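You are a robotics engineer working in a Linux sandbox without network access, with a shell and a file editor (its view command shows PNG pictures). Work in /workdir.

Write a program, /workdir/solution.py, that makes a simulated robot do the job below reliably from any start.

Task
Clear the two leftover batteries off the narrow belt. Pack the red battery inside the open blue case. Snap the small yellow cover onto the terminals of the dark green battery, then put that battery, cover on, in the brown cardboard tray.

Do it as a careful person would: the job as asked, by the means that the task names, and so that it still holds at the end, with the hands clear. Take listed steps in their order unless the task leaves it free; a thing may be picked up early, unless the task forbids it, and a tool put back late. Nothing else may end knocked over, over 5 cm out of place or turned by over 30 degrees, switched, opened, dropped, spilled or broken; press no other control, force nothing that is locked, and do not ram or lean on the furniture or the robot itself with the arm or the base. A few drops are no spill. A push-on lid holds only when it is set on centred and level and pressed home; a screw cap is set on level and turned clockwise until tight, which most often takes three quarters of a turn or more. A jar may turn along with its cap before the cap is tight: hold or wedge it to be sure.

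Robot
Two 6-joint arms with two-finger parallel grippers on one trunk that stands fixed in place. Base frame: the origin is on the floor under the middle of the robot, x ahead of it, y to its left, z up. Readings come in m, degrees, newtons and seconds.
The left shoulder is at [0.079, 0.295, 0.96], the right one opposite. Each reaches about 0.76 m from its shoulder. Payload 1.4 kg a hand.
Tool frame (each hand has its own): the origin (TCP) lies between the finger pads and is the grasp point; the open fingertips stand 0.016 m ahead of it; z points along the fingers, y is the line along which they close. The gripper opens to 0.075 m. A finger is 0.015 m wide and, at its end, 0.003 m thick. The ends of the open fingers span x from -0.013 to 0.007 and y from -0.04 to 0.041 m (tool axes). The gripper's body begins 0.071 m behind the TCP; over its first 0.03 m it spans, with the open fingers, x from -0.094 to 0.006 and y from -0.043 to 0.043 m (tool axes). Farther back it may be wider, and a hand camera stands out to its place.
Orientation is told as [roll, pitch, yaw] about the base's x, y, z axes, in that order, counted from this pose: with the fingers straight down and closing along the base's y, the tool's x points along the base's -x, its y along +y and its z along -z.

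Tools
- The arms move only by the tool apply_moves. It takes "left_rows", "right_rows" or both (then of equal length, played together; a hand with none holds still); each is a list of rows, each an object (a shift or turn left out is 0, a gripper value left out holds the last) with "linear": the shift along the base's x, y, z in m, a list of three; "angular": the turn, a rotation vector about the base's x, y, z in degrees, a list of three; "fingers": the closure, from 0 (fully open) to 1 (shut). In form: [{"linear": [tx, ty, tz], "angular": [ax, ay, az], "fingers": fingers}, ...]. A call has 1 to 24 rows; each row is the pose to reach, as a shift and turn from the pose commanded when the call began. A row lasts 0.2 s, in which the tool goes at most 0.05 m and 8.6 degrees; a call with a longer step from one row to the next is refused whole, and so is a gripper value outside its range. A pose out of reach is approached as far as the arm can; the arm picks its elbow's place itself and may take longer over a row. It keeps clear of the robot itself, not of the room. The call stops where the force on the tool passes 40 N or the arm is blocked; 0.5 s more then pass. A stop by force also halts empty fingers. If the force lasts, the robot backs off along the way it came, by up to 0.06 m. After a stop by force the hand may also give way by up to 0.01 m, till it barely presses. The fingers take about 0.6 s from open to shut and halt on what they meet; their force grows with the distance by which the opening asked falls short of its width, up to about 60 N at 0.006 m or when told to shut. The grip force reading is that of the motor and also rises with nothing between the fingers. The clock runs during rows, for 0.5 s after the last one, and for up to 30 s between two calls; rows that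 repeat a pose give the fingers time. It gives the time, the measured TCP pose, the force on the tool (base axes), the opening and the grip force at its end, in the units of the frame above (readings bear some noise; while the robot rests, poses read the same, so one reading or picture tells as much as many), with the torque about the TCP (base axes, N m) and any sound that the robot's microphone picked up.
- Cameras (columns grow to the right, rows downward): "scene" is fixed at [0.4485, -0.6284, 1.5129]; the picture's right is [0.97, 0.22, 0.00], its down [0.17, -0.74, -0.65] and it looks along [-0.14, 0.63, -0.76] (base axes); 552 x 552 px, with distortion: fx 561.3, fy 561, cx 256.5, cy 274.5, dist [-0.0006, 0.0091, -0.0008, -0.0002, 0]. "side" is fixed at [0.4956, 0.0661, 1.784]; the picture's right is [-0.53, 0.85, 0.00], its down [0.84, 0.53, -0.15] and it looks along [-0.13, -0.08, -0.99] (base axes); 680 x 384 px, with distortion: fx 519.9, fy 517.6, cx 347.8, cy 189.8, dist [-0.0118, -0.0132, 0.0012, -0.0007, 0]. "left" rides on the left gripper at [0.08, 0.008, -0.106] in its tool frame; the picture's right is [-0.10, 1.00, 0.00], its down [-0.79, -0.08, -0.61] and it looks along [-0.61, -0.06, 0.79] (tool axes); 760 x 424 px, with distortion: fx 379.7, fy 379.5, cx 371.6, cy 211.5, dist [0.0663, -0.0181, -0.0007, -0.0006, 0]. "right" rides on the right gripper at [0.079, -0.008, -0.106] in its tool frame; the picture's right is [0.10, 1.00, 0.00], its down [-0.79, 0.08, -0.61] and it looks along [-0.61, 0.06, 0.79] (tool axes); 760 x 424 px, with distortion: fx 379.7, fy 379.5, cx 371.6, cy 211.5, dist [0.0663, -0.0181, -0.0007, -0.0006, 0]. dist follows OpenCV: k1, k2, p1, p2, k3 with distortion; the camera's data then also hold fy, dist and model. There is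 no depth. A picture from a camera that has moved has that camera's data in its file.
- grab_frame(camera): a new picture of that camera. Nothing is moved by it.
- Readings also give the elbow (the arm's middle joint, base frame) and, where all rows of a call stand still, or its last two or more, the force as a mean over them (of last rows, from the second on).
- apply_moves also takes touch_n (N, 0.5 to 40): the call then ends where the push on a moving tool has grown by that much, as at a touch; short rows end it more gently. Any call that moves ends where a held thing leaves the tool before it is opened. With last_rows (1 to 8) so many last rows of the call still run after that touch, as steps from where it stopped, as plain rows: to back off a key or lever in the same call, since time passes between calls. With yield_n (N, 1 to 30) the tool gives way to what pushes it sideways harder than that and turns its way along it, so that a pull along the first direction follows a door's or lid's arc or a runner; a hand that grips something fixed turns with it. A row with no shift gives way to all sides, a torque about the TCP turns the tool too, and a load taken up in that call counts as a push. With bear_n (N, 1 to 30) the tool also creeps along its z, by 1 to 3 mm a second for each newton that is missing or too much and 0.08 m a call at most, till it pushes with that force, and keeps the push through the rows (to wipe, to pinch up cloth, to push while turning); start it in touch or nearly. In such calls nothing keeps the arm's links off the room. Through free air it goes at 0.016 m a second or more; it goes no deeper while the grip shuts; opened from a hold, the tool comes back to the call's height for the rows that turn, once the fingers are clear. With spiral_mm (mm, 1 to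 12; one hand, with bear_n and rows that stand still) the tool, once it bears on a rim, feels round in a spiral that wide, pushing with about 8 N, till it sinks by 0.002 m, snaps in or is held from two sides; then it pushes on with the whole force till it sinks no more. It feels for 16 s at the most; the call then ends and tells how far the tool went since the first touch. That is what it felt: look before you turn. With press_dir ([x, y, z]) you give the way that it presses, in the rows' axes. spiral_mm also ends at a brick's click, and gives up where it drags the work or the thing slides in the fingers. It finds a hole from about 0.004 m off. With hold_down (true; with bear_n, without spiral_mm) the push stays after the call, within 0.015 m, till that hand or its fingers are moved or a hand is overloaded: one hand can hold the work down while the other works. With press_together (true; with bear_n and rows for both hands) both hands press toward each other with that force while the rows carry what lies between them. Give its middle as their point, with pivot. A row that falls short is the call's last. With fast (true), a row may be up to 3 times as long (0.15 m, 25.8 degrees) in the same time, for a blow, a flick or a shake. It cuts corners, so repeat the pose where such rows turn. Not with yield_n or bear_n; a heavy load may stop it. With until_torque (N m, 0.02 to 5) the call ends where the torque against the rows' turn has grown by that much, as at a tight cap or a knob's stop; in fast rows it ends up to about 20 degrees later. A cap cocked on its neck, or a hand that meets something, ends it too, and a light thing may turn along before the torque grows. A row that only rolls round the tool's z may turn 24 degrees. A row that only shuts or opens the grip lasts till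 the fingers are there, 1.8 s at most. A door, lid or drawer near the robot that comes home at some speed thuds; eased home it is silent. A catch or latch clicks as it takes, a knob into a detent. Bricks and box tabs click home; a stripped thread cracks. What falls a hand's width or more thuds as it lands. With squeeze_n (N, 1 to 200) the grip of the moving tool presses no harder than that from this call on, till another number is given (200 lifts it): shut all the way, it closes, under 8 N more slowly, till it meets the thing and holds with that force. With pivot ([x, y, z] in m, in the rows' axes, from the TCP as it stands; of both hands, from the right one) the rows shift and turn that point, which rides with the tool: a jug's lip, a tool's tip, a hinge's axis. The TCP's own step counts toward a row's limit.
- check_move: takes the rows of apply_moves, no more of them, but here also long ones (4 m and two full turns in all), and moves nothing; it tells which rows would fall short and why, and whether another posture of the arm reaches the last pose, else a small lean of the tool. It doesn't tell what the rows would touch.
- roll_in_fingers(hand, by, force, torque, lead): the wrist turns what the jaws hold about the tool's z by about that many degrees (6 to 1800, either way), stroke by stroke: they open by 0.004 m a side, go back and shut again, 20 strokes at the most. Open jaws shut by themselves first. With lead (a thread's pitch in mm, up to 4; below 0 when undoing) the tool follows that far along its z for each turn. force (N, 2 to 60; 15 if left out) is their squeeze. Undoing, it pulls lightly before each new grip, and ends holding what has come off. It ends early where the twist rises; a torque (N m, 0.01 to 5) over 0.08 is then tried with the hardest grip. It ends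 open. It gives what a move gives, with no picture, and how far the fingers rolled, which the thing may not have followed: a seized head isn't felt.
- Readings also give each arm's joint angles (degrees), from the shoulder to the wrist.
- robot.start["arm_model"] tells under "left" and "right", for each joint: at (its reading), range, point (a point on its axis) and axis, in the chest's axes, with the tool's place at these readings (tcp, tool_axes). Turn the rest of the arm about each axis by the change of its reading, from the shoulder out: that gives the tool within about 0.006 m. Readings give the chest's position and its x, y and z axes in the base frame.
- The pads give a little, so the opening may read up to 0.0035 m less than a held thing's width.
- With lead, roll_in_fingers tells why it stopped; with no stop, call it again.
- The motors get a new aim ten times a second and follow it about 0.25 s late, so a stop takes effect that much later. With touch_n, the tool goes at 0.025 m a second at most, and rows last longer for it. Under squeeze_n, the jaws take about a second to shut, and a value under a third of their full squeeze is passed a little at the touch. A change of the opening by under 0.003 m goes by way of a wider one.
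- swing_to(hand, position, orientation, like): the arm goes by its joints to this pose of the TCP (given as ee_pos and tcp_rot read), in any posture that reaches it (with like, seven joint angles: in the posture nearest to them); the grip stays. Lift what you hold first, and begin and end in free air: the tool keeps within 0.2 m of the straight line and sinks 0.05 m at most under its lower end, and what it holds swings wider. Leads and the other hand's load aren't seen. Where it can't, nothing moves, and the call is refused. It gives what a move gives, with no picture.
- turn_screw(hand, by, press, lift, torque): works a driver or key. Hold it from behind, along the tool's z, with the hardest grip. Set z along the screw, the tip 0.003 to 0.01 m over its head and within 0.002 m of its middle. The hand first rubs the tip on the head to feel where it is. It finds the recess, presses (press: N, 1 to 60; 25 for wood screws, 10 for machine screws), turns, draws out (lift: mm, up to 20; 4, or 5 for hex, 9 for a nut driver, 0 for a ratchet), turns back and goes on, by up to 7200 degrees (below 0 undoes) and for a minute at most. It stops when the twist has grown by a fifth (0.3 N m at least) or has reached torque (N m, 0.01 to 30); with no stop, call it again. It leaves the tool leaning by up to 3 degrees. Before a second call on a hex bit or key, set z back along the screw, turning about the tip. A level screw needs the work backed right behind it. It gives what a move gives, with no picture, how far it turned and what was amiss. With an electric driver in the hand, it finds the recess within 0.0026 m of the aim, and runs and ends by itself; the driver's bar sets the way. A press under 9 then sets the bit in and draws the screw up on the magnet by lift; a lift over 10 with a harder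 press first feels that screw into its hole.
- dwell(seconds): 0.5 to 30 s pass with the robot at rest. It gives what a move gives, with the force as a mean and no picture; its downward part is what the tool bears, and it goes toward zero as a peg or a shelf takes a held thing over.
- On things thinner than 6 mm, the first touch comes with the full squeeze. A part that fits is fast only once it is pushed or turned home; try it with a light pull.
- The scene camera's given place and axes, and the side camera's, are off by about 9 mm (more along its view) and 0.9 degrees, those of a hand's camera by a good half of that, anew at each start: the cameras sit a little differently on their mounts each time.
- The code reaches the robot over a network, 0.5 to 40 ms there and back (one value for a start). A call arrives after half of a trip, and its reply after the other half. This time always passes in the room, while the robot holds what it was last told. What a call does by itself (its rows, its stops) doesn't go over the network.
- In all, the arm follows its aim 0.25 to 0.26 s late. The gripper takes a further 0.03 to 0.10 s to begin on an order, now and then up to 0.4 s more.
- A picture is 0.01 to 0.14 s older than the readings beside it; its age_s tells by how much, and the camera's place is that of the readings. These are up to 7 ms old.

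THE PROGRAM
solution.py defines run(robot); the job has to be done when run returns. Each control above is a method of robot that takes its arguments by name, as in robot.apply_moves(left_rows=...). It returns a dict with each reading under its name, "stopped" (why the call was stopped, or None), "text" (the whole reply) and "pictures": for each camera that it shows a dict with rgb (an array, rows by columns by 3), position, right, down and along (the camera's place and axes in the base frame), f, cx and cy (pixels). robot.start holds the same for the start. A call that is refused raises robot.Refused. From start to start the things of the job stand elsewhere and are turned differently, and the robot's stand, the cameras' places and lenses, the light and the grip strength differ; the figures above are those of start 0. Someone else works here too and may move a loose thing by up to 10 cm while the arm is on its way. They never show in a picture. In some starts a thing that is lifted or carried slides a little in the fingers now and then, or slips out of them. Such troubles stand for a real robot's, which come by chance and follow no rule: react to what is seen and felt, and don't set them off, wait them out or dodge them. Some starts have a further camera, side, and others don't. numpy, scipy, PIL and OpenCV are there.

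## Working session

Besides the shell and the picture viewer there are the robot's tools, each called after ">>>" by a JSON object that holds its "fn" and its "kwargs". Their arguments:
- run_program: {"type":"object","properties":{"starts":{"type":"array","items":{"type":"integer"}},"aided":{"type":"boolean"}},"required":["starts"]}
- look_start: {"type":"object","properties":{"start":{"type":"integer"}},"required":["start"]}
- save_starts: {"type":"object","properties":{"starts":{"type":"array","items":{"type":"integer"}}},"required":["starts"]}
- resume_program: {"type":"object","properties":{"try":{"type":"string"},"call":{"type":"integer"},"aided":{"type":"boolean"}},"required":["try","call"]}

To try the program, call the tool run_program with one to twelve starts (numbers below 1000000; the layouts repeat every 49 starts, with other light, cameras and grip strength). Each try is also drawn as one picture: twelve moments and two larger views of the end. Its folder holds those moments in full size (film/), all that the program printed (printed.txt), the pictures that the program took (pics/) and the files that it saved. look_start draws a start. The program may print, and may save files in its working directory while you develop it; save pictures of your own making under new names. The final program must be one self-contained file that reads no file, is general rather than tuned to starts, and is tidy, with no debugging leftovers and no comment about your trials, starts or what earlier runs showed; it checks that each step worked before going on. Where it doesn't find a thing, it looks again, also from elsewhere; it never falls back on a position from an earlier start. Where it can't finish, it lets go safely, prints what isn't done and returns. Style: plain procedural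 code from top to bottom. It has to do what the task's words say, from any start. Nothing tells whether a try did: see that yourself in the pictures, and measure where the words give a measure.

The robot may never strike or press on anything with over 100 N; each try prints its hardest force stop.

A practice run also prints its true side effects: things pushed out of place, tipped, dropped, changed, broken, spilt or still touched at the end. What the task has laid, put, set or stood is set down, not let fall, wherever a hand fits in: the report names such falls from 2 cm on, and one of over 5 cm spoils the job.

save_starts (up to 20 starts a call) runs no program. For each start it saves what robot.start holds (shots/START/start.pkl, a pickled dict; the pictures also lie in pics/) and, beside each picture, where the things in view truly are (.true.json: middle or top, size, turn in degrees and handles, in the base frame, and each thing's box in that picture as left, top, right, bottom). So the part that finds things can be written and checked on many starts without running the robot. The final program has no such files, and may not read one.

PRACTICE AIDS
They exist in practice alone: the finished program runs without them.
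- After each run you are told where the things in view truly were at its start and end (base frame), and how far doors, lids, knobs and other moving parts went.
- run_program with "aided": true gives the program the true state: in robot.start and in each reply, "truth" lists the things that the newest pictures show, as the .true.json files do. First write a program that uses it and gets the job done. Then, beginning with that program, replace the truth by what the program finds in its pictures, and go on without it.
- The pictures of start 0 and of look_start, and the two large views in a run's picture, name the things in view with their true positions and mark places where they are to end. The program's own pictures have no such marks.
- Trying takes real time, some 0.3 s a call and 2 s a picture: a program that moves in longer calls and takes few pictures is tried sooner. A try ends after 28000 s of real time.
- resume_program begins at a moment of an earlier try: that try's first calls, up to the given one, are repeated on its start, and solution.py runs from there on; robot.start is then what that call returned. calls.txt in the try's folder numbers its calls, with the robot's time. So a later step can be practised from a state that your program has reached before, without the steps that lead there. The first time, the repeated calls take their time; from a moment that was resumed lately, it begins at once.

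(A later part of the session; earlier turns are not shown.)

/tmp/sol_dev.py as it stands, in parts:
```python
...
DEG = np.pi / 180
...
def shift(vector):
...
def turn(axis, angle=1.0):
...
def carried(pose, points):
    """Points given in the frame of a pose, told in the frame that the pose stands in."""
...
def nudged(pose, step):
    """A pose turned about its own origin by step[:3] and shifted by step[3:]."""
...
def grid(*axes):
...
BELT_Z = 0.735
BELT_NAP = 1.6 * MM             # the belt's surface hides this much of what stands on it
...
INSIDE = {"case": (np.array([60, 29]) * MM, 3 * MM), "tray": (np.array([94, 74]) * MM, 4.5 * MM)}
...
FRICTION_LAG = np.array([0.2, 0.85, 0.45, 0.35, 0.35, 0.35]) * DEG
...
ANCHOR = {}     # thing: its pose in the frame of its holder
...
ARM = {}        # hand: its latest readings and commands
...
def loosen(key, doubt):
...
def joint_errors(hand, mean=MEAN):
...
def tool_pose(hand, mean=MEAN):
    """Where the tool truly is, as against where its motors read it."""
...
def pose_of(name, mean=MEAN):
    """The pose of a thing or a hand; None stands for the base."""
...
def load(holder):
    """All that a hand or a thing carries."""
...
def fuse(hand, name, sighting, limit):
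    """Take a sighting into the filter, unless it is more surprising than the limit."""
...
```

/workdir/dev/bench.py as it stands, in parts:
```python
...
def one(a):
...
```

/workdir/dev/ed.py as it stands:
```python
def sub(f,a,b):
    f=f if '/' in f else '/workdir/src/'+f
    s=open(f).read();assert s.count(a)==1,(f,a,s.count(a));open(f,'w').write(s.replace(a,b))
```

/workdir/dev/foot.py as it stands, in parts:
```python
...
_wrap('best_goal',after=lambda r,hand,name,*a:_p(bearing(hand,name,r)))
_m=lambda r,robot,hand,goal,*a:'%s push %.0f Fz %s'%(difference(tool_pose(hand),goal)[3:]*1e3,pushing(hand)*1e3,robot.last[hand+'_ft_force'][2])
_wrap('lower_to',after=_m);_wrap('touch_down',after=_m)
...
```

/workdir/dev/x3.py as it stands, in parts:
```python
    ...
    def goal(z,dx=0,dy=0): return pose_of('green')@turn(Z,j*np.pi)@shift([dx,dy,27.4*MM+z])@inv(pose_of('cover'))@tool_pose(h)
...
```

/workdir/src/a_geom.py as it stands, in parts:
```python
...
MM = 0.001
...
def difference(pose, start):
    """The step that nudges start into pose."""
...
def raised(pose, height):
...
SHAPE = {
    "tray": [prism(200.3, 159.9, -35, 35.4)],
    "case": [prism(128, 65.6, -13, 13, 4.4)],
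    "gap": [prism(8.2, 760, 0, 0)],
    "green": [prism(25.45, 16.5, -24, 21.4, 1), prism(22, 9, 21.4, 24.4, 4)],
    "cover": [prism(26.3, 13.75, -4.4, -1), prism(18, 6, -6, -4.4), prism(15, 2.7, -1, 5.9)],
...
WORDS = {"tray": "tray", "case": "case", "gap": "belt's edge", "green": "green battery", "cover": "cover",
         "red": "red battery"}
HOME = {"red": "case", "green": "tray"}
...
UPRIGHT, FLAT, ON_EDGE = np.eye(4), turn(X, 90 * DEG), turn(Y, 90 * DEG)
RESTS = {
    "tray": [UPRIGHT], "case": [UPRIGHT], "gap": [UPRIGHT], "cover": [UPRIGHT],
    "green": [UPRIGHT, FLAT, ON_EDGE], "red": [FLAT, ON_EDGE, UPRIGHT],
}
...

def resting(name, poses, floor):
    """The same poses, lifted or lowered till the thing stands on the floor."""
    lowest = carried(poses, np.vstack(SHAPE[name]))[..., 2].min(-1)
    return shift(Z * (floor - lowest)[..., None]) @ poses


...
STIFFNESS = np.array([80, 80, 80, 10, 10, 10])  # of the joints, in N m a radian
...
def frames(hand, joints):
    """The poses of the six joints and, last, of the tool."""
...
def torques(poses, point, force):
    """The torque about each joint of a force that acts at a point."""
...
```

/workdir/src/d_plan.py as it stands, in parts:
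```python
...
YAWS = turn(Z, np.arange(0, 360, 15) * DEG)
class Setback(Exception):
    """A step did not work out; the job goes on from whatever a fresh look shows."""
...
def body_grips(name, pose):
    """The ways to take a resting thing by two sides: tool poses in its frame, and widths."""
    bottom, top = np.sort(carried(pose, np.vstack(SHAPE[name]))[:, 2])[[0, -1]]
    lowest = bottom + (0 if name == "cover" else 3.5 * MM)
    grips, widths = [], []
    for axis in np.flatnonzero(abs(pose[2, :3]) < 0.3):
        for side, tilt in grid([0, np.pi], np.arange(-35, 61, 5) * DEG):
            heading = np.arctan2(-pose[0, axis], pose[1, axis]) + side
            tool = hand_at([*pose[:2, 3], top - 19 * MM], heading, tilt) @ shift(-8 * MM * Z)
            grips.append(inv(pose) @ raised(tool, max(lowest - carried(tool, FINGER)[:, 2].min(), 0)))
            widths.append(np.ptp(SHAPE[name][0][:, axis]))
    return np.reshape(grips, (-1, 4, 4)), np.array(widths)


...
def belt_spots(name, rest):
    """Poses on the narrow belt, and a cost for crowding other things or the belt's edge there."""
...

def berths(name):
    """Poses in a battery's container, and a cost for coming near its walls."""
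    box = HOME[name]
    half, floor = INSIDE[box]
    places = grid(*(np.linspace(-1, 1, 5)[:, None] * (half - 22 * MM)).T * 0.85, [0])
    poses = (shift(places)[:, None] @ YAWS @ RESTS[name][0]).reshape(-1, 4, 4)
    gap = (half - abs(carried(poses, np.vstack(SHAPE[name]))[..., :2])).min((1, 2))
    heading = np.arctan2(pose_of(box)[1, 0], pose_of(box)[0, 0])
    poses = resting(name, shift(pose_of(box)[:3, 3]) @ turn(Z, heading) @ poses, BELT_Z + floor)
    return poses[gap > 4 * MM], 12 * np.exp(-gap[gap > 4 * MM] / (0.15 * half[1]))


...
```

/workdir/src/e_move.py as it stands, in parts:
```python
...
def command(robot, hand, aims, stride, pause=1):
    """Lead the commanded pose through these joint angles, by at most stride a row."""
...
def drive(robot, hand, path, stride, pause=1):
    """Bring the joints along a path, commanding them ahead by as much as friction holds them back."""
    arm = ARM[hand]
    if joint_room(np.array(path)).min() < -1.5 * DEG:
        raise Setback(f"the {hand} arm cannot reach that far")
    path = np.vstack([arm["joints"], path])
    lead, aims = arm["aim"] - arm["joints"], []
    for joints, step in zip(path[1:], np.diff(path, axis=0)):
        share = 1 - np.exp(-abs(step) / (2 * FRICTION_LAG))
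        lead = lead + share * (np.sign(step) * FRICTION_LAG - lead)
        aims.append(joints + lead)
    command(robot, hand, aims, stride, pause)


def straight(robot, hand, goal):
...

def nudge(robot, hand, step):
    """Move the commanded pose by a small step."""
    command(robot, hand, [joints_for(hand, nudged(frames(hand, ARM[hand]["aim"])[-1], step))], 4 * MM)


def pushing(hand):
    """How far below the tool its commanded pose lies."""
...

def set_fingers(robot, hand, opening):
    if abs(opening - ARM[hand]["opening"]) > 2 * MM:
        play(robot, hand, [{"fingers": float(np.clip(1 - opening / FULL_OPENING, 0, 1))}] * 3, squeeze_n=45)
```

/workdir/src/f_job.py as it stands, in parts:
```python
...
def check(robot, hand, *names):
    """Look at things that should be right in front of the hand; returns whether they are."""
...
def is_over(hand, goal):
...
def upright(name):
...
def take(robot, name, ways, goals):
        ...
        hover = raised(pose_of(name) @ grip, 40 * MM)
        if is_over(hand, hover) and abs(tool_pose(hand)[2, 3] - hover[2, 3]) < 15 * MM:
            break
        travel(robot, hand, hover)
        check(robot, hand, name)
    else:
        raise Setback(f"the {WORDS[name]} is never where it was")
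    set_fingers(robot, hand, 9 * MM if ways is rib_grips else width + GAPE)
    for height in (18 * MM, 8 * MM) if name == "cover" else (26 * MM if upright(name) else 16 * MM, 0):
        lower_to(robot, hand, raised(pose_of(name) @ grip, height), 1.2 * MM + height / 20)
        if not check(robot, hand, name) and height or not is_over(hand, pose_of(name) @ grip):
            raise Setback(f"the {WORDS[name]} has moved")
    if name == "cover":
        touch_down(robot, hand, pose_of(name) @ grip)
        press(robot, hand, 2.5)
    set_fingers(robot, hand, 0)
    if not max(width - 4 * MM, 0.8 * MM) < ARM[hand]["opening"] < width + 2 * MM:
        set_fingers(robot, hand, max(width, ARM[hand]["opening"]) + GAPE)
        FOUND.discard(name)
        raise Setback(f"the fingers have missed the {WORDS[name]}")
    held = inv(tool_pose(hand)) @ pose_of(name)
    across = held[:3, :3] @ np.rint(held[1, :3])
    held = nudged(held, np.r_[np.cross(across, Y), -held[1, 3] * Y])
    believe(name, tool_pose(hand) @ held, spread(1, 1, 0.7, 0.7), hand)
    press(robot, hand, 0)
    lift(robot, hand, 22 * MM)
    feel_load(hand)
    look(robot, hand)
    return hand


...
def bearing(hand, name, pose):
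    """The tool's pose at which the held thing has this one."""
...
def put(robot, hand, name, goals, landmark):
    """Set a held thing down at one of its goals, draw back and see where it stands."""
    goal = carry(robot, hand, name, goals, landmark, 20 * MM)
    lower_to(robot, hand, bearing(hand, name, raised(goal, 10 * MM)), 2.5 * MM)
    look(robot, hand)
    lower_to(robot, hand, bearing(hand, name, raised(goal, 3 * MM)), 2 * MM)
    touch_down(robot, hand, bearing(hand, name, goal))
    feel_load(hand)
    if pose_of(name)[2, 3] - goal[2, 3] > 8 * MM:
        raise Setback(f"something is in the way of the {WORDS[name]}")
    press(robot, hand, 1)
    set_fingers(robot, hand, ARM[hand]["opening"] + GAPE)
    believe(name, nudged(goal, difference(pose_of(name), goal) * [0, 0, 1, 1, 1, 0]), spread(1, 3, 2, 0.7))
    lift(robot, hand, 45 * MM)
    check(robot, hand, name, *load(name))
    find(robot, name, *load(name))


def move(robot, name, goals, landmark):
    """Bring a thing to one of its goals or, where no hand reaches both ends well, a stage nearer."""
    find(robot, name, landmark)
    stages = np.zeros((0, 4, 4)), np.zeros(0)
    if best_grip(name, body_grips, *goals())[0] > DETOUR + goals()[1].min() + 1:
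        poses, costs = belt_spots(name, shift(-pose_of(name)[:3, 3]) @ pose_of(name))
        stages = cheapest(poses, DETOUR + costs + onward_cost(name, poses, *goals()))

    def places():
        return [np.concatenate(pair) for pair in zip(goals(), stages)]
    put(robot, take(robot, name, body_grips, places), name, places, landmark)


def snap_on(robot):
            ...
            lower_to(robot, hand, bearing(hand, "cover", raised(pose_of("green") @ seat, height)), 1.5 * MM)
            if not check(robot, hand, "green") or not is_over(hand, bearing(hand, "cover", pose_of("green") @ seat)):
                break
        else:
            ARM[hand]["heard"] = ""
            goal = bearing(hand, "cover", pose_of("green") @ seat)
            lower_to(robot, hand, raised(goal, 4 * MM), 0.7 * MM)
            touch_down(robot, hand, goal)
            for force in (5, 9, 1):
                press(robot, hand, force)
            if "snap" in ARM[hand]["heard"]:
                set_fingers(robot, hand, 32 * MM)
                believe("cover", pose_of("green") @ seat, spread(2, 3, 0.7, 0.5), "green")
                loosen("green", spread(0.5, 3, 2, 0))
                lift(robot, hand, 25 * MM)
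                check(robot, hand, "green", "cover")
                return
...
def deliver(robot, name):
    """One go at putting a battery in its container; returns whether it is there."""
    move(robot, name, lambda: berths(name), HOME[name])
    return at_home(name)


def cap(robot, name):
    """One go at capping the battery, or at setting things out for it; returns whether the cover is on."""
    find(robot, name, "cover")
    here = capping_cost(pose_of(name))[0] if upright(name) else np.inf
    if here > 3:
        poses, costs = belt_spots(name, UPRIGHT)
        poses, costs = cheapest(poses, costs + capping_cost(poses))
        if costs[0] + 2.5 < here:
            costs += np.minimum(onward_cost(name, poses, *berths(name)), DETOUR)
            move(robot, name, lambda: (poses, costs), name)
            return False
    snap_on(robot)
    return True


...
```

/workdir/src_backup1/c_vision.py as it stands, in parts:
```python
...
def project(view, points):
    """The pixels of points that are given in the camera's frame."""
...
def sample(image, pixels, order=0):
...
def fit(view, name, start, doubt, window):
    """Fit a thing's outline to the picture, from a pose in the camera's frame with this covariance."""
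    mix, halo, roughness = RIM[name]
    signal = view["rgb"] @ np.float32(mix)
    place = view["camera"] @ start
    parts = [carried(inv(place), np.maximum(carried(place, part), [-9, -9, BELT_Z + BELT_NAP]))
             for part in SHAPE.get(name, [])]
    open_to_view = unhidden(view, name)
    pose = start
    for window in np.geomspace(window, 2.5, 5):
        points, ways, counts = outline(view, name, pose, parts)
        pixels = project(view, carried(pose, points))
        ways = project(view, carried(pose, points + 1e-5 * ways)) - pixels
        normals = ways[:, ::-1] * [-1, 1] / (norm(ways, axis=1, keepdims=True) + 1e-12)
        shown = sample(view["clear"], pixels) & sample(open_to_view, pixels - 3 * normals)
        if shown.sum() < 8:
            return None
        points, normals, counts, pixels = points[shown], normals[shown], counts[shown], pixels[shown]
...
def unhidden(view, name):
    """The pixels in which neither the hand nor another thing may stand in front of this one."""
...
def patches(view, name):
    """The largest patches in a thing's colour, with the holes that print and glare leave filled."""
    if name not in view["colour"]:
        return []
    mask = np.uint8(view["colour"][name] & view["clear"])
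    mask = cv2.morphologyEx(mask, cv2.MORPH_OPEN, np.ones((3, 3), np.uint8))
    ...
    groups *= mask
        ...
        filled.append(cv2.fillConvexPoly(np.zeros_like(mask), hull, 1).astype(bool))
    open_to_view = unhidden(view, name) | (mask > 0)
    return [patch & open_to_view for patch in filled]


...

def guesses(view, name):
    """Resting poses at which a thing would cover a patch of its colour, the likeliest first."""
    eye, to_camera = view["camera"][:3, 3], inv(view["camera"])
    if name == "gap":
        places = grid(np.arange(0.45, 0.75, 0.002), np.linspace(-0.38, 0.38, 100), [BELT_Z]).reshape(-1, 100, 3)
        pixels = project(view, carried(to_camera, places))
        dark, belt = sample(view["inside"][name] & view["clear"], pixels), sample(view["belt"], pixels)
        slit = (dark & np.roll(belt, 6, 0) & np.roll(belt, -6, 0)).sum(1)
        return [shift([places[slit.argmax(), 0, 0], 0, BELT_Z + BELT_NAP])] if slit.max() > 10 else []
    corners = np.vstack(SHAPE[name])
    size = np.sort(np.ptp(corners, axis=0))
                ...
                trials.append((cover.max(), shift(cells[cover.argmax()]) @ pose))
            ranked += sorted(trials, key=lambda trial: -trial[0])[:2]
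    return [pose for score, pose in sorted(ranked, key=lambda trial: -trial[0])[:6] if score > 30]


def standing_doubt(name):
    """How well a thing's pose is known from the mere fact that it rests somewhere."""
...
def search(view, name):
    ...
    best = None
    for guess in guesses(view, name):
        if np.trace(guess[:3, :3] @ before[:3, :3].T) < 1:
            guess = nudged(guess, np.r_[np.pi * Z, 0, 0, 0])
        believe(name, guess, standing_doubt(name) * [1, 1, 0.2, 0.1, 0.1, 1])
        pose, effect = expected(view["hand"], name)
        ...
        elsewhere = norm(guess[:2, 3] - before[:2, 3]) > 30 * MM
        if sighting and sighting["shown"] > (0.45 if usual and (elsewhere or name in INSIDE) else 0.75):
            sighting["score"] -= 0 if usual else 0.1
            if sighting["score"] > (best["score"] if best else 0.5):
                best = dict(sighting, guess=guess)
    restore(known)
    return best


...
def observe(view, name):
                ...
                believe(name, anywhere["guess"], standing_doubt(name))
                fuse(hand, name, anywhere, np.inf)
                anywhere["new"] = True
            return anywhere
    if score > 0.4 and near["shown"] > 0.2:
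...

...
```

```bash
cd /workdir/dev; export OMP_NUM_THREADS=1; cp -r ../src ../src_backup2; python3 - <<'E'
from ed import sub
f='c_vision.py'
sub(f,'''    open_to_view = unhidden(view, name) | (mask > 0)
    return [patch & open_to_view for patch in filled]
''','''    if name in INSIDE and filled:   # the fingers cut a container into pieces
        filled = [np.any([patch for patch in filled if patch.sum() > 0.08 * filled[0].sum()], 0)]
    open_to_view = unhidden(view, name) | (mask > 0)
    return [patch & open_to_view for patch in filled]
''')
sub(f,'''def guesses(view, name):
    """Resting poses at which a thing would cover a patch of its colour, the likeliest first."""
    eye, to_camera = view["camera"][:3, 3], inv(view["camera"])
    if name == "gap":
        places = grid(np.arange(0.45, 0.75, 0.002), np.linspace(-0.38, 0.38, 100), [BELT_Z]).reshape(-1, 100, 3)
        pixels = project(view, carried(to_camera, places))
        dark, belt = sample(view["inside"][name] & view["clear"], pixels), sample(view["belt"], pixels)
        slit = (dark & np.roll(belt, 6, 0) & np.roll(belt, -6, 0)).sum(1)
        return [shift([places[slit.argmax(), 0, 0], 0, BELT_Z + BELT_NAP])] if slit.max() > 10 else []
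''','''def belt_middle():
    """Roughly how far ahead the narrow belt runs, going by the things on it."""
    return np.median([pose_of(name)[0, 3] for name in ANCHOR] or [0.5])


def gap_guesses(view):
    """The pose of the longest dark slit that runs between two belts behind the things, if there is one."""
    lines = shift(grid(belt_middle() + np.arange(0, 0.2, 0.002), [0], [BELT_Z + BELT_NAP]))
    lines = lines[:, None] @ turn(Z, np.arange(-10, 11) * DEG)
    pixels = project(view, carried(inv(view["camera"]) @ lines, grid([0], np.linspace(-0.38, 0.38, 100), [0])))
    dark, belt = sample(view["inside"]["gap"] & view["clear"], pixels), sample(view["belt"], pixels)
    slit = (dark & np.roll(belt, 6, 0) & np.roll(belt, -6, 0)).sum(-1)
    return [lines.reshape(-1, 4, 4)[gaussian_filter1d(1.0 * slit, 1.5, 0).argmax()]] if slit.max() > 15 else []


def guesses(view, name):
    """Resting poses at which a thing would cover a patch of its colour, the likeliest first."""
    eye, to_camera = view["camera"][:3, 3], inv(view["camera"])
''')
sub(f,'''            ranked += sorted(trials, key=lambda trial: -trial[0])[:2]
''','''            scores = np.array([score for score, _ in trials])
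            peaks = np.flatnonzero((scores >= np.roll(scores, 1)) & (scores > np.roll(scores, -1)))
            ranked += [trials[peak] for peak in peaks[np.argsort(-scores[peaks])[:2]]]
''')
sub(f,'''    for guess in guesses(view, name):
        if np.trace(guess[:3, :3] @ before[:3, :3].T) < 1:
            guess = nudged(guess, np.r_[np.pi * Z, 0, 0, 0])
''','''    for guess in gap_guesses(view) if name == "gap" else guesses(view, name):
        if np.trace(guess[:3, :3] @ before[:3, :3].T) < 1:
            guess = nudged(guess, np.r_[np.pi * Z, 0, 0, 0])
''')
sub(f,'''        if sighting and sighting["shown"] > (0.45 if usual and (elsewhere or name in INSIDE) else 0.75):
            sighting["score"] -= 0 if usual else 0.1
            if sighting["score"] > (best["score"] if best else 0.5):
                best = dict(sighting, guess=guess)
''','''        enough = 0.15 if name == "gap" else 0.45 if usual and (elsewhere or name in INSIDE) else 0.75
        if sighting and sighting["shown"] > enough:
            sighting["score"] -= 0 if usual else 0.1
            if sighting["score"] > (best["score"] if best else 0.5):
                best = dict(sighting, guess=shift(guess[:3, 3]) if name == "gap" else guess)
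''')
sub(f,'''    for window in np.geomspace(window, 2.5, 5):''','''    for window in np.geomspace(window, 2.5, 5 + int(window / 7)):''')
E
time python3 bench.py 4 011 012
```

```text
011_start0    12/2   L0 N0      |  11/2   L0 N0      |  12/2   L0 N0      |  12/2   L0 N0     
011_start26   13/4   L0 N0      |  10/5   L0 N0      |  13/4   L0 N0      |  13/4   L0 N0     
012_start1     4/2   L0 N0      |   5/2   L0 N0      |   4/2   L0 N0      |   5/2   L1 N0     
012_start2     4/4   L0 N0      |   3/4   L0 N0      |   5/4   L0 N0      |   4/4   L0 N0     
012_start3     6/3   L1 N0      |  12/3   L0 N0      |   4/3   L1 N0      |   7/3   L1 N0     
012_start4     6/3   L0 N0      |   7/3   L0 N0      |   6/3   L0 N0      |   6/3   L0 N0     
012_start5     4/2   L2 N1      |   5/2   L1 N1      |   5/2   L2 N1      |   3/2   L1 N1     
012_start6    15/5   L0 N0      |  15/5   L0 N0      |  17/9   L0 N0      |  14/4   L0 N0     
012_start7     3/2   L1 N1      |   3/2   L4 N2      |   4/3   L3 N1      |   4/2   L0 N0     
012_start8    21/6   L0 N0      |  21/6   L0 N0      |  20/5   L0 N0      |  21/6   L0 N0     
real	0m37.754s
user	1m13.102s
sys	0m0.635s
```

```bash
cd /workdir/dev; export OMP_NUM_THREADS=1; python3 rp.py 012_start7:1 10; python3 rp.py 012_start8 10; python3 rp.py 012_start5 10 l r 3 5
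```

```text
l l [2.4 7.9 1.9] fin 41,100/100 s3 gap 75,100/40 s0 NEW gre 75,93/75 s0 NEW red 100,90/100 s-0 NEW
r r [ 1.5 -7.7  6.9] LOOSE fin 84,100/94 s8 tra 95,94/70 s0 NEW cas 74,92/77 s1 NEW gap 86,100/44 s2 gre 92,68/62 s-0 NEW cov 100,67/100 s0 NEW
3 r [ 0.3 -1.9  2.8] LOOSE fin 87,100/97 s0 gap 92,100/32 s1 cov 94,86/86 s2 red 100,93/50 s3
5 r [-1.4 14.6  0.2] LOOSE fin 93,100/99 s0 tra 67,93/47 s8 red 92,88/100 s0
8 l [  0.9  -8.3 -12.3] fin 78,100/100 s2 cas 97,97/100 s2 gap 100,100/22 s0
10 l [-3.  -7.5  0.2] LOOSE fin 63,100/100 s0 cas 86,80/59 s2 gap 97,100/45 s3 gre 84,83/100 s0 NEW red 100,89/100 s2
left [ 0.6 -0.9 -0.5 -0.1 -0.1  1.1]
right [-1.5  0.8 -1.4  1.4  3.2 -1.8]
{'gap': [0.651, 0.0], 'green': [0.582, -0.041], 'red': [0.532, 0.018], 'tray': [0.547, -0.288], 'case': [0.595, 0.183], 'cover': [0.522, -0.148]}
l l [13.   2.9 12. ] fin 77,100/100 s4 tra 61,87/46 s-0 NEW gap 97,100/41 s0 NEW gre 96,77/100 s-0 NEW red 100,84/100 s1 NEW
r r [ 8.6  6.3 12.4] fin 88,100/100 s3 tra 99,97/49 s3 cas 98,87/100 s3 NEW gap 95,100/51 s0 cov 100,71/100 s0 NEW red 100,81/50 s0
3 r [ 0.3  6.9 -6.2] fin 80,100/100 s1 tra 95,95/23 s1 gap 88,100/52 s0 gre 76,93/100 s2 cov 100,83/100 s2 red 100,86/100 s1
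5 r [-0.2  0.1 -1.2] fin 91,100/100 s0 tra 83,90/73 s3 gap 96,100/32 s2 gre 86,96/100 s1 red 100,80/31 s0
8 l [ 7.6  5.4 -9.2] fin 86,100/100 s1 cas 79,96/95 s10 gap 97,100/39 s0
10 l [-1.9 -8.5  0.2] fin 69,100/100 s0 cas 89,97/66 s4 gap 92,100/50 s1 red 90,87/100 s6
left [ 0.5  0.6 -3.6 -0.1  1.5  2.1]
right [-0.3  0.7 -2.2 -1.6  1.4 -0.1]
{'tray': [0.6, -0.395], 'gap': [0.67, 0.0], 'green': [0.599, 0.105], 'red': [0.632, 0.03], 'case': [0.582, 0.276], 'cover': [0.54, -0.097]}
l l [5.2 2.1 7.3] fin 44,100/100 s11 gap 92,100/30 s-0 NEW red 73,79/69 s0 NEW
r r [0.7 0.3 1.2] fin 82,100/100 s4 tra 96,96/72 s0 NEW cas 100,90/100 s1 NEW gap 97,100/40 s0 cov 100,72/100 s0 NEW
3 r [-3.5  9.  -1.2] fin 95,100/100 s0 tra 96,96/39 s1 cas 100,78/42 s1 gap 100,100/28 s0 gre 87,91/50 s0 NEW cov 100,86/100 s3
5 r [-4.2 -5.4  0.6] fin 90,100/94 s0 tra 99,98/82 s1 gre 83,92/88 s2 cov 100,85/100 s1
8 l [-11.3   1.7  -4.8] LOOSE fin 83,100/100 s1 tra 100,93/25 s1 cas 88,81/79 s8 gap 97,100/38 s0 cov 100,74/100 s1
10 l [ 1.3 -5.9 -4.8] LOOSE fin 83,100/100 s1 tra 62,81/23 s1 cas 100,97/34 s5 gap 100,100/45 s0 gre 81,81/100 s2 red 81,87/78 s0 NEW
left [ 0.1 -1.1  0.6 -2.4 -2.5 -1. ]
right [-0.1 -0.6  0.2  0.1  0.4 -1. ]
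{'gap': [0.601, 0.0], 'red': [0.527, 0.17], 'tray': [0.5, -0.231], 'case': [0.513, 0.321], 'cover': [0.473, -0.052], 'green': [0.58, 0.087]}
```

View /workdir/dev/m.png

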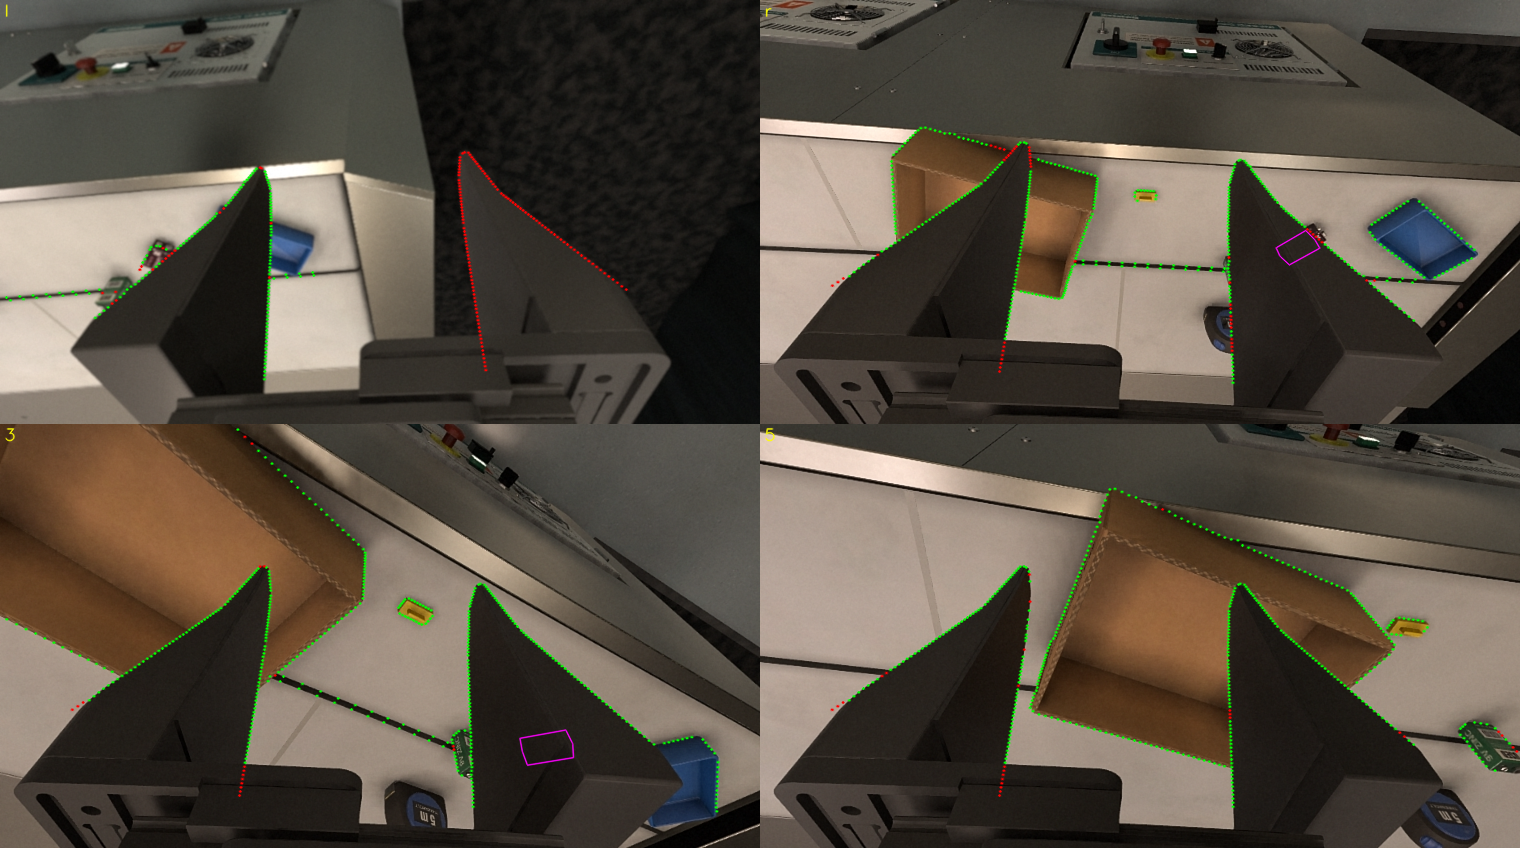

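```bash
cd /workdir/dev; export OMP_NUM_THREADS=1; python3 - <<'E'
from ed import sub
f='c_vision.py'
sub(f,'''                fuse(hand, name, anywhere, np.inf)
''','''                fuse(hand, name, anywhere, np.inf)
                loosen(name, standing_doubt(name) * (1 - anywhere["shown"]) / 3)
''')
f='a_geom.py'
sub(f,'''def resting(name, poses, floor):''','''def levelled(pose):
    """The turn at which a thing rests on the side that is lowest at this pose."""
    upward = pose[:3, :3] @ np.trunc(pose[2, :3] / abs(pose[2, :3]).max())
    spin = np.cross(upward, Z) / np.sinc(np.arccos(min(upward[2], 1)) / np.pi)
    return turn(spin) @ shift(-pose[:3, 3]) @ pose


def resting(name, poses, floor):''')
f='d_plan.py'
sub(f,'''    """The ways to take a resting thing by two sides: tool poses in its frame, and widths."""
''','''    """The ways to take a resting thing by two sides: tool poses in its frame, and widths.

    A capped battery is taken the narrowest way only, since the fingers would else pry the cover off.
    """
''')
sub(f,'''    grips, widths = [], []
    for axis in np.flatnonzero(abs(pose[2, :3]) < 0.3):
''','''    size, grips, widths = np.ptp(SHAPE[name][0], axis=0), [], []
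    for axis in [axis for axis in np.argsort(size) if abs(pose[2, axis]) < 0.3][:2 - len(load(name))]:
''')
sub(f,'widths.append(np.ptp(SHAPE[name][0][:, axis]))','widths.append(size[axis])')
sub(f,'''    poses = (shift(places)[:, None] @ YAWS @ RESTS[name][0]).reshape(-1, 4, 4)
''','''    poses = (shift(places)[:, None] @ YAWS @ rest).reshape(-1, 4, 4)
''')
sub(f,'def berths(name):','def berths(name, rest):')
f='e_move.py'
s=open('/workdir/src/'+f).read()
a=s.index('def nudge(');b=s.index('def set_fingers(')
s=s[:a]+'''def steer(robot, hand, step):
    """Turn and shift the tool a little. The elbow rests, so that each other joint has a direction of its own."""
    joints = ARM[hand]["joints"]
    tools = frames(hand, joints + joint_errors(hand) + 1e-6 * np.diag([1, 1, 0, 1, 1, 1]))[-1]
    worth = np.array([0.02, 0.02, 0.02, 1, 1, 1])
    change = np.linalg.lstsq((difference(tools, tools[2]) * worth).T / 1e-6, step * worth, rcond=1e-6)[0]
    drive(robot, hand, [joints + change], 4 * MM)


def press(robot, hand, force):
    """Bear straight down with about this force, and with none to the sides."""
    poses = frames(hand, ARM[hand]["joints"] + joint_errors(hand))
    lead = torques(poses, (poses[-1] @ shift(20 * MM * Z))[:3, 3], -force * Z) / STIFFNESS
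    lead[1] += FRICTION_LAG[1] * (force > 0)
    command(robot, hand, [ARM[hand]["joints"] + lead], 6 * MM)


def lower_to(robot, hand, goal, tolerance):
    """Come down to a pose inside a funnel, unless the shoulder's lag tells that something bears the hand."""
    if tool_pose(hand)[2, 3] - goal[2, 3] > 13 * MM:
        straight(robot, hand, raised(goal, 5 * MM))
    for _ in range(20):
        miss = difference(goal, tool_pose(hand))
        aside, above = norm(miss[3:5]), -miss[5]
        if aside < tolerance and above < tolerance or ARM[hand]["aim"][1] - ARM[hand]["joints"][1] > 1.6 * DEG:
            return
        sink = np.clip(0.7 * above - 2 * max(aside - tolerance, 0), 0, 5 * MM)
        steer(robot, hand, np.r_[0.4 * miss[:3], 0.7 * miss[3:5], -sink])


def touch_down(robot, hand, goal):
    """Creep down, over a goal, till the hand sinks no further under a light push."""
    force = 0
    for _ in range(40):
        before = tool_pose(hand)
        if force:
            press(robot, hand, force)
        else:
            steer(robot, hand, np.r_[0, 0, 0, np.clip(0.6 * difference(goal, before)[3:5], -MM, MM), -1.5 * MM])
        force = force + 1 if before[2, 3] - tool_pose(hand)[2, 3] < (0.5 + 0.3 * force) * MM else 0
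        if force > 2:
            return
    raise Setback(f"the {hand} hand feels nothing under it")


'''+s[b:]
open('/workdir/src/'+f,'w').write(s)
sub(f,'''        share = 1 - np.exp(-abs(step) / (2 * FRICTION_LAG))
        lead = lead + share * (np.sign(step) * FRICTION_LAG - lead)
''','''        slack = np.maximum(FRICTION_LAG - np.sign(step) * lead, 0)
        lead = lead + np.sign(step) * slack * (1 - np.exp(-abs(step) / FRICTION_LAG))
''')
f='f_job.py'
sub(f,'''    for height in (18 * MM, 8 * MM) if name == "cover" else (26 * MM if upright(name) else 16 * MM, 0):
        lower_to(robot, hand, raised(pose_of(name) @ grip, height), 1.2 * MM + height / 20)
        if not check(robot, hand, name) and height or not is_over(hand, pose_of(name) @ grip):
            raise Setback(f"the {WORDS[name]} has moved")
    if name == "cover":
        touch_down(robot, hand, pose_of(name) @ grip)
        press(robot, hand, 2.5)
''','''    for height in (19 * MM, 10 * MM) if name == "cover" else (26 * MM if upright(name) else 16 * MM, 0):
        lower_to(robot, hand, raised(pose_of(name) @ grip, height), 1.2 * MM + height / 20)
        if not check(robot, hand, name) and height or not is_over(hand, pose_of(name) @ grip):
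            raise Setback(f"the {WORDS[name]} has moved")
    if name == "cover":
        lower_to(robot, hand, raised(pose_of(name) @ grip, 8 * MM), MM)
        touch_down(robot, hand, pose_of(name) @ grip)
''')
sub(f,'''    lower_to(robot, hand, bearing(hand, name, raised(goal, 3 * MM)), 2 * MM)
''','''    lower_to(robot, hand, bearing(hand, name, raised(goal, 5 * MM)), 2 * MM)
''')
sub(f,'''    press(robot, hand, 1)
    set_fingers''','''    press(robot, hand, 0)
    set_fingers''')
sub(f,'for force in (5, 9, 1):','for force in (4, 8, 0):')
sub(f,'belt_spots(name, shift(-pose_of(name)[:3, 3]) @ pose_of(name))','belt_spots(name, levelled(pose_of(name)))')
sub(f,'''    move(robot, name, lambda: berths(name), HOME[name])
''','''    move(robot, name, lambda: berths(name, levelled(pose_of(name))), HOME[name])
''')
sub(f,'*berths(name))','*berths(name, UPRIGHT))')
sub('/workdir/dev/foot.py',"'%s push %.0f Fz %s'%(difference(tool_pose(hand),goal)[3:]*1e3,pushing(hand)*1e3,","'%s tilt %.1f lag %.1f Fz %s'%(difference(tool_pose(hand),goal)[3:]*1e3,norm(difference(tool_pose(hand),goal)[:3])/DEG,(ARM[hand]['aim']-ARM[hand]['joints'])[1]/DEG,")
E
python3 mk.py foot.py; python3 bench.py 2 011 012
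```

```text
1337 lines
011_start0    12/2   L0 N0      |  11/2   L0 N0     
011_start26   13/4   L0 N0      |  11/5   L0 N0     
012_start1     5/2   L0 N0      |   6/2   L0 N0     
012_start2     5/4   L0 N0      |   4/4   L0 N0     
012_start3     7/3   L1 N0      |  12/2   L0 N0     
012_start4     7/2   L0 N0      |   7/2   L0 N0     
012_start5     7/2   L0 N0      |   7/2   L0 N0     
012_start6    14/5   L0 N0      |  14/4   L0 N0     
012_start7     2/2   L1 N1      |   4/3   L1 N1     
012_start8    21/5   L0 N0      |  21/6   L0 N0     
```

>>> {"fn": "run_program", "kwargs": {"starts": [1,7], "aided": true}}

```text
start 1: the program ran to its end; ended at 232 s after 187 calls; force stops 0; side effects: none; picture: runs/013_start1/film.png
truly, at the start (base frame, m): block battery middle [0.459, 0.109, 0.744], turned -84.0 degrees; blue battery case top [0.479, 0.252, 0.738], turned -80.0 degrees; used battery middle [0.463, 0.026, 0.759], turned -53.0 degrees; shipping tray top [0.512, -0.223, 0.74], turned 0.0 degrees; terminal cover middle [0.47, -0.1, 0.741], turned -90.0 degrees; battery case middle [0.479, 0.252, 0.748], turned -80.0 degrees; shipping tray middle [0.512, -0.223, 0.771], turned 0.0 degrees
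truly, at the end (base frame, m): block battery middle [0.478, 0.253, 0.748], turned 2.0 degrees; blue battery case top [0.479, 0.252, 0.738], turned -80.0 degrees; used battery middle [0.51, -0.224, 0.764], turned 6.0 degrees; shipping tray top [0.512, -0.223, 0.74], turned 0.0 degrees; battery case middle [0.479, 0.252, 0.748], turned -80.0 degrees; terminal cover middle [0.511, -0.224, 0.791], turned 6.0 degrees; shipping tray middle [0.512, -0.223, 0.771], turned 0.0 degrees
truly, parts that move: infeed mode selector turns from -35 (shut) to 35 (open) degrees: -35 at the start, -35 to -35 on the way, -35 at the end; infeed start button slides from 0 (shut) to 3 (open) mm: -0 at the start, -0 to -0 on the way, -0 at the end; infeed emergency stop slides from 0 (shut) to 6 (open) mm: 0 at the start, 0 to 0 on the way, 0 at the end; infeed main switch turns from 0 (shut) to 90 (open) degrees: 90 at the start, 90 to 90 on the way, 90 at the end
#29 ['stopped in row 11 (left hand): the held thing left the tool; the commanded pose is now the measured one']
#29 Setback: the left arm stopped: stopped in row 11 (left hand): the held thing left the tool; the commanded pose is now the measured one
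#65 deliver -> ('red', np.True_)
#110 ['heard: snap']
#119 cap -> True
#150 deliver -> ('green', np.False_)
#184 deliver -> ('green', np.True_)
#187 calls 187 pics 40 cpu 27

start 7: the program ran to its end; ended at 395 s after 280 calls; force stops 0; side effects: none; picture: runs/013_start7/film.png
truly, at the start (base frame, m): block battery middle [0.53, 0.015, 0.744], turned 35.0 degrees; blue battery case top [0.591, 0.18, 0.738], turned -13.0 degrees; used battery middle [0.579, -0.042, 0.759], turned 36.0 degrees; shipping tray top [0.543, -0.29, 0.74], turned -101.0 degrees; terminal cover middle [0.52, -0.15, 0.741], turned -90.0 degrees; shipping tray middle [0.543, -0.29, 0.771], turned -101.0 degrees
truly, at the end (base frame, m): block battery middle [0.574, 0.181, 0.748], turned 65.0 degrees; blue battery case top [0.59, 0.18, 0.738], turned -13.0 degrees; used battery middle [0.494, -0.056, 0.759], turned -44.0 degrees; shipping tray top [0.543, -0.29, 0.74], turned -101.0 degrees; shipping tray middle [0.543, -0.29, 0.771], turned -101.0 degrees; terminal cover middle [0.52, -0.15, 0.741], turned -90.0 degrees; battery case middle [0.59, 0.18, 0.748], turned -13.0 degrees
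truly, parts that move: infeed mode selector turns from -35 (shut) to 35 (open) degrees: -35 at the start, -35 to -35 on the way, -35 at the end; infeed start button slides from 0 (shut) to 3 (open) mm: -0 at the start, -0 to -0 on the way, -0 at the end; infeed emergency stop slides from 0 (shut) to 6 (open) mm: 0 at the start, 0 to 0 on the way, 0 at the end; infeed main switch turns from 0 (shut) to 90 (open) degrees: 90 at the start, 90 to 90 on the way, 90 at the end; infeed cooling fan turns from 0 (shut) to 360 (open) degrees: -0 at the start, -0 to -0 on the way, -0 at the end
#24 Setback: the fingers have missed the red battery
#59 deliver -> ('red', np.False_)
#95 Setback: the case is never where it was
#143 deliver -> ('red', np.False_)
#175 deliver -> ('red', np.True_)
#211 cap -> False
#219 Setback: the cover has moved
#231 Setback: the cover has moved
#242 Setback: the cover has moved
#254 Setback: the cover has moved
#266 Setback: the cover has moved
#277 Setback: the cover has moved
#280 Not done: the cover is not on the green battery
#280 Not done: the green battery is not in the tray
#280 calls 280 pics 70 cpu 51
```

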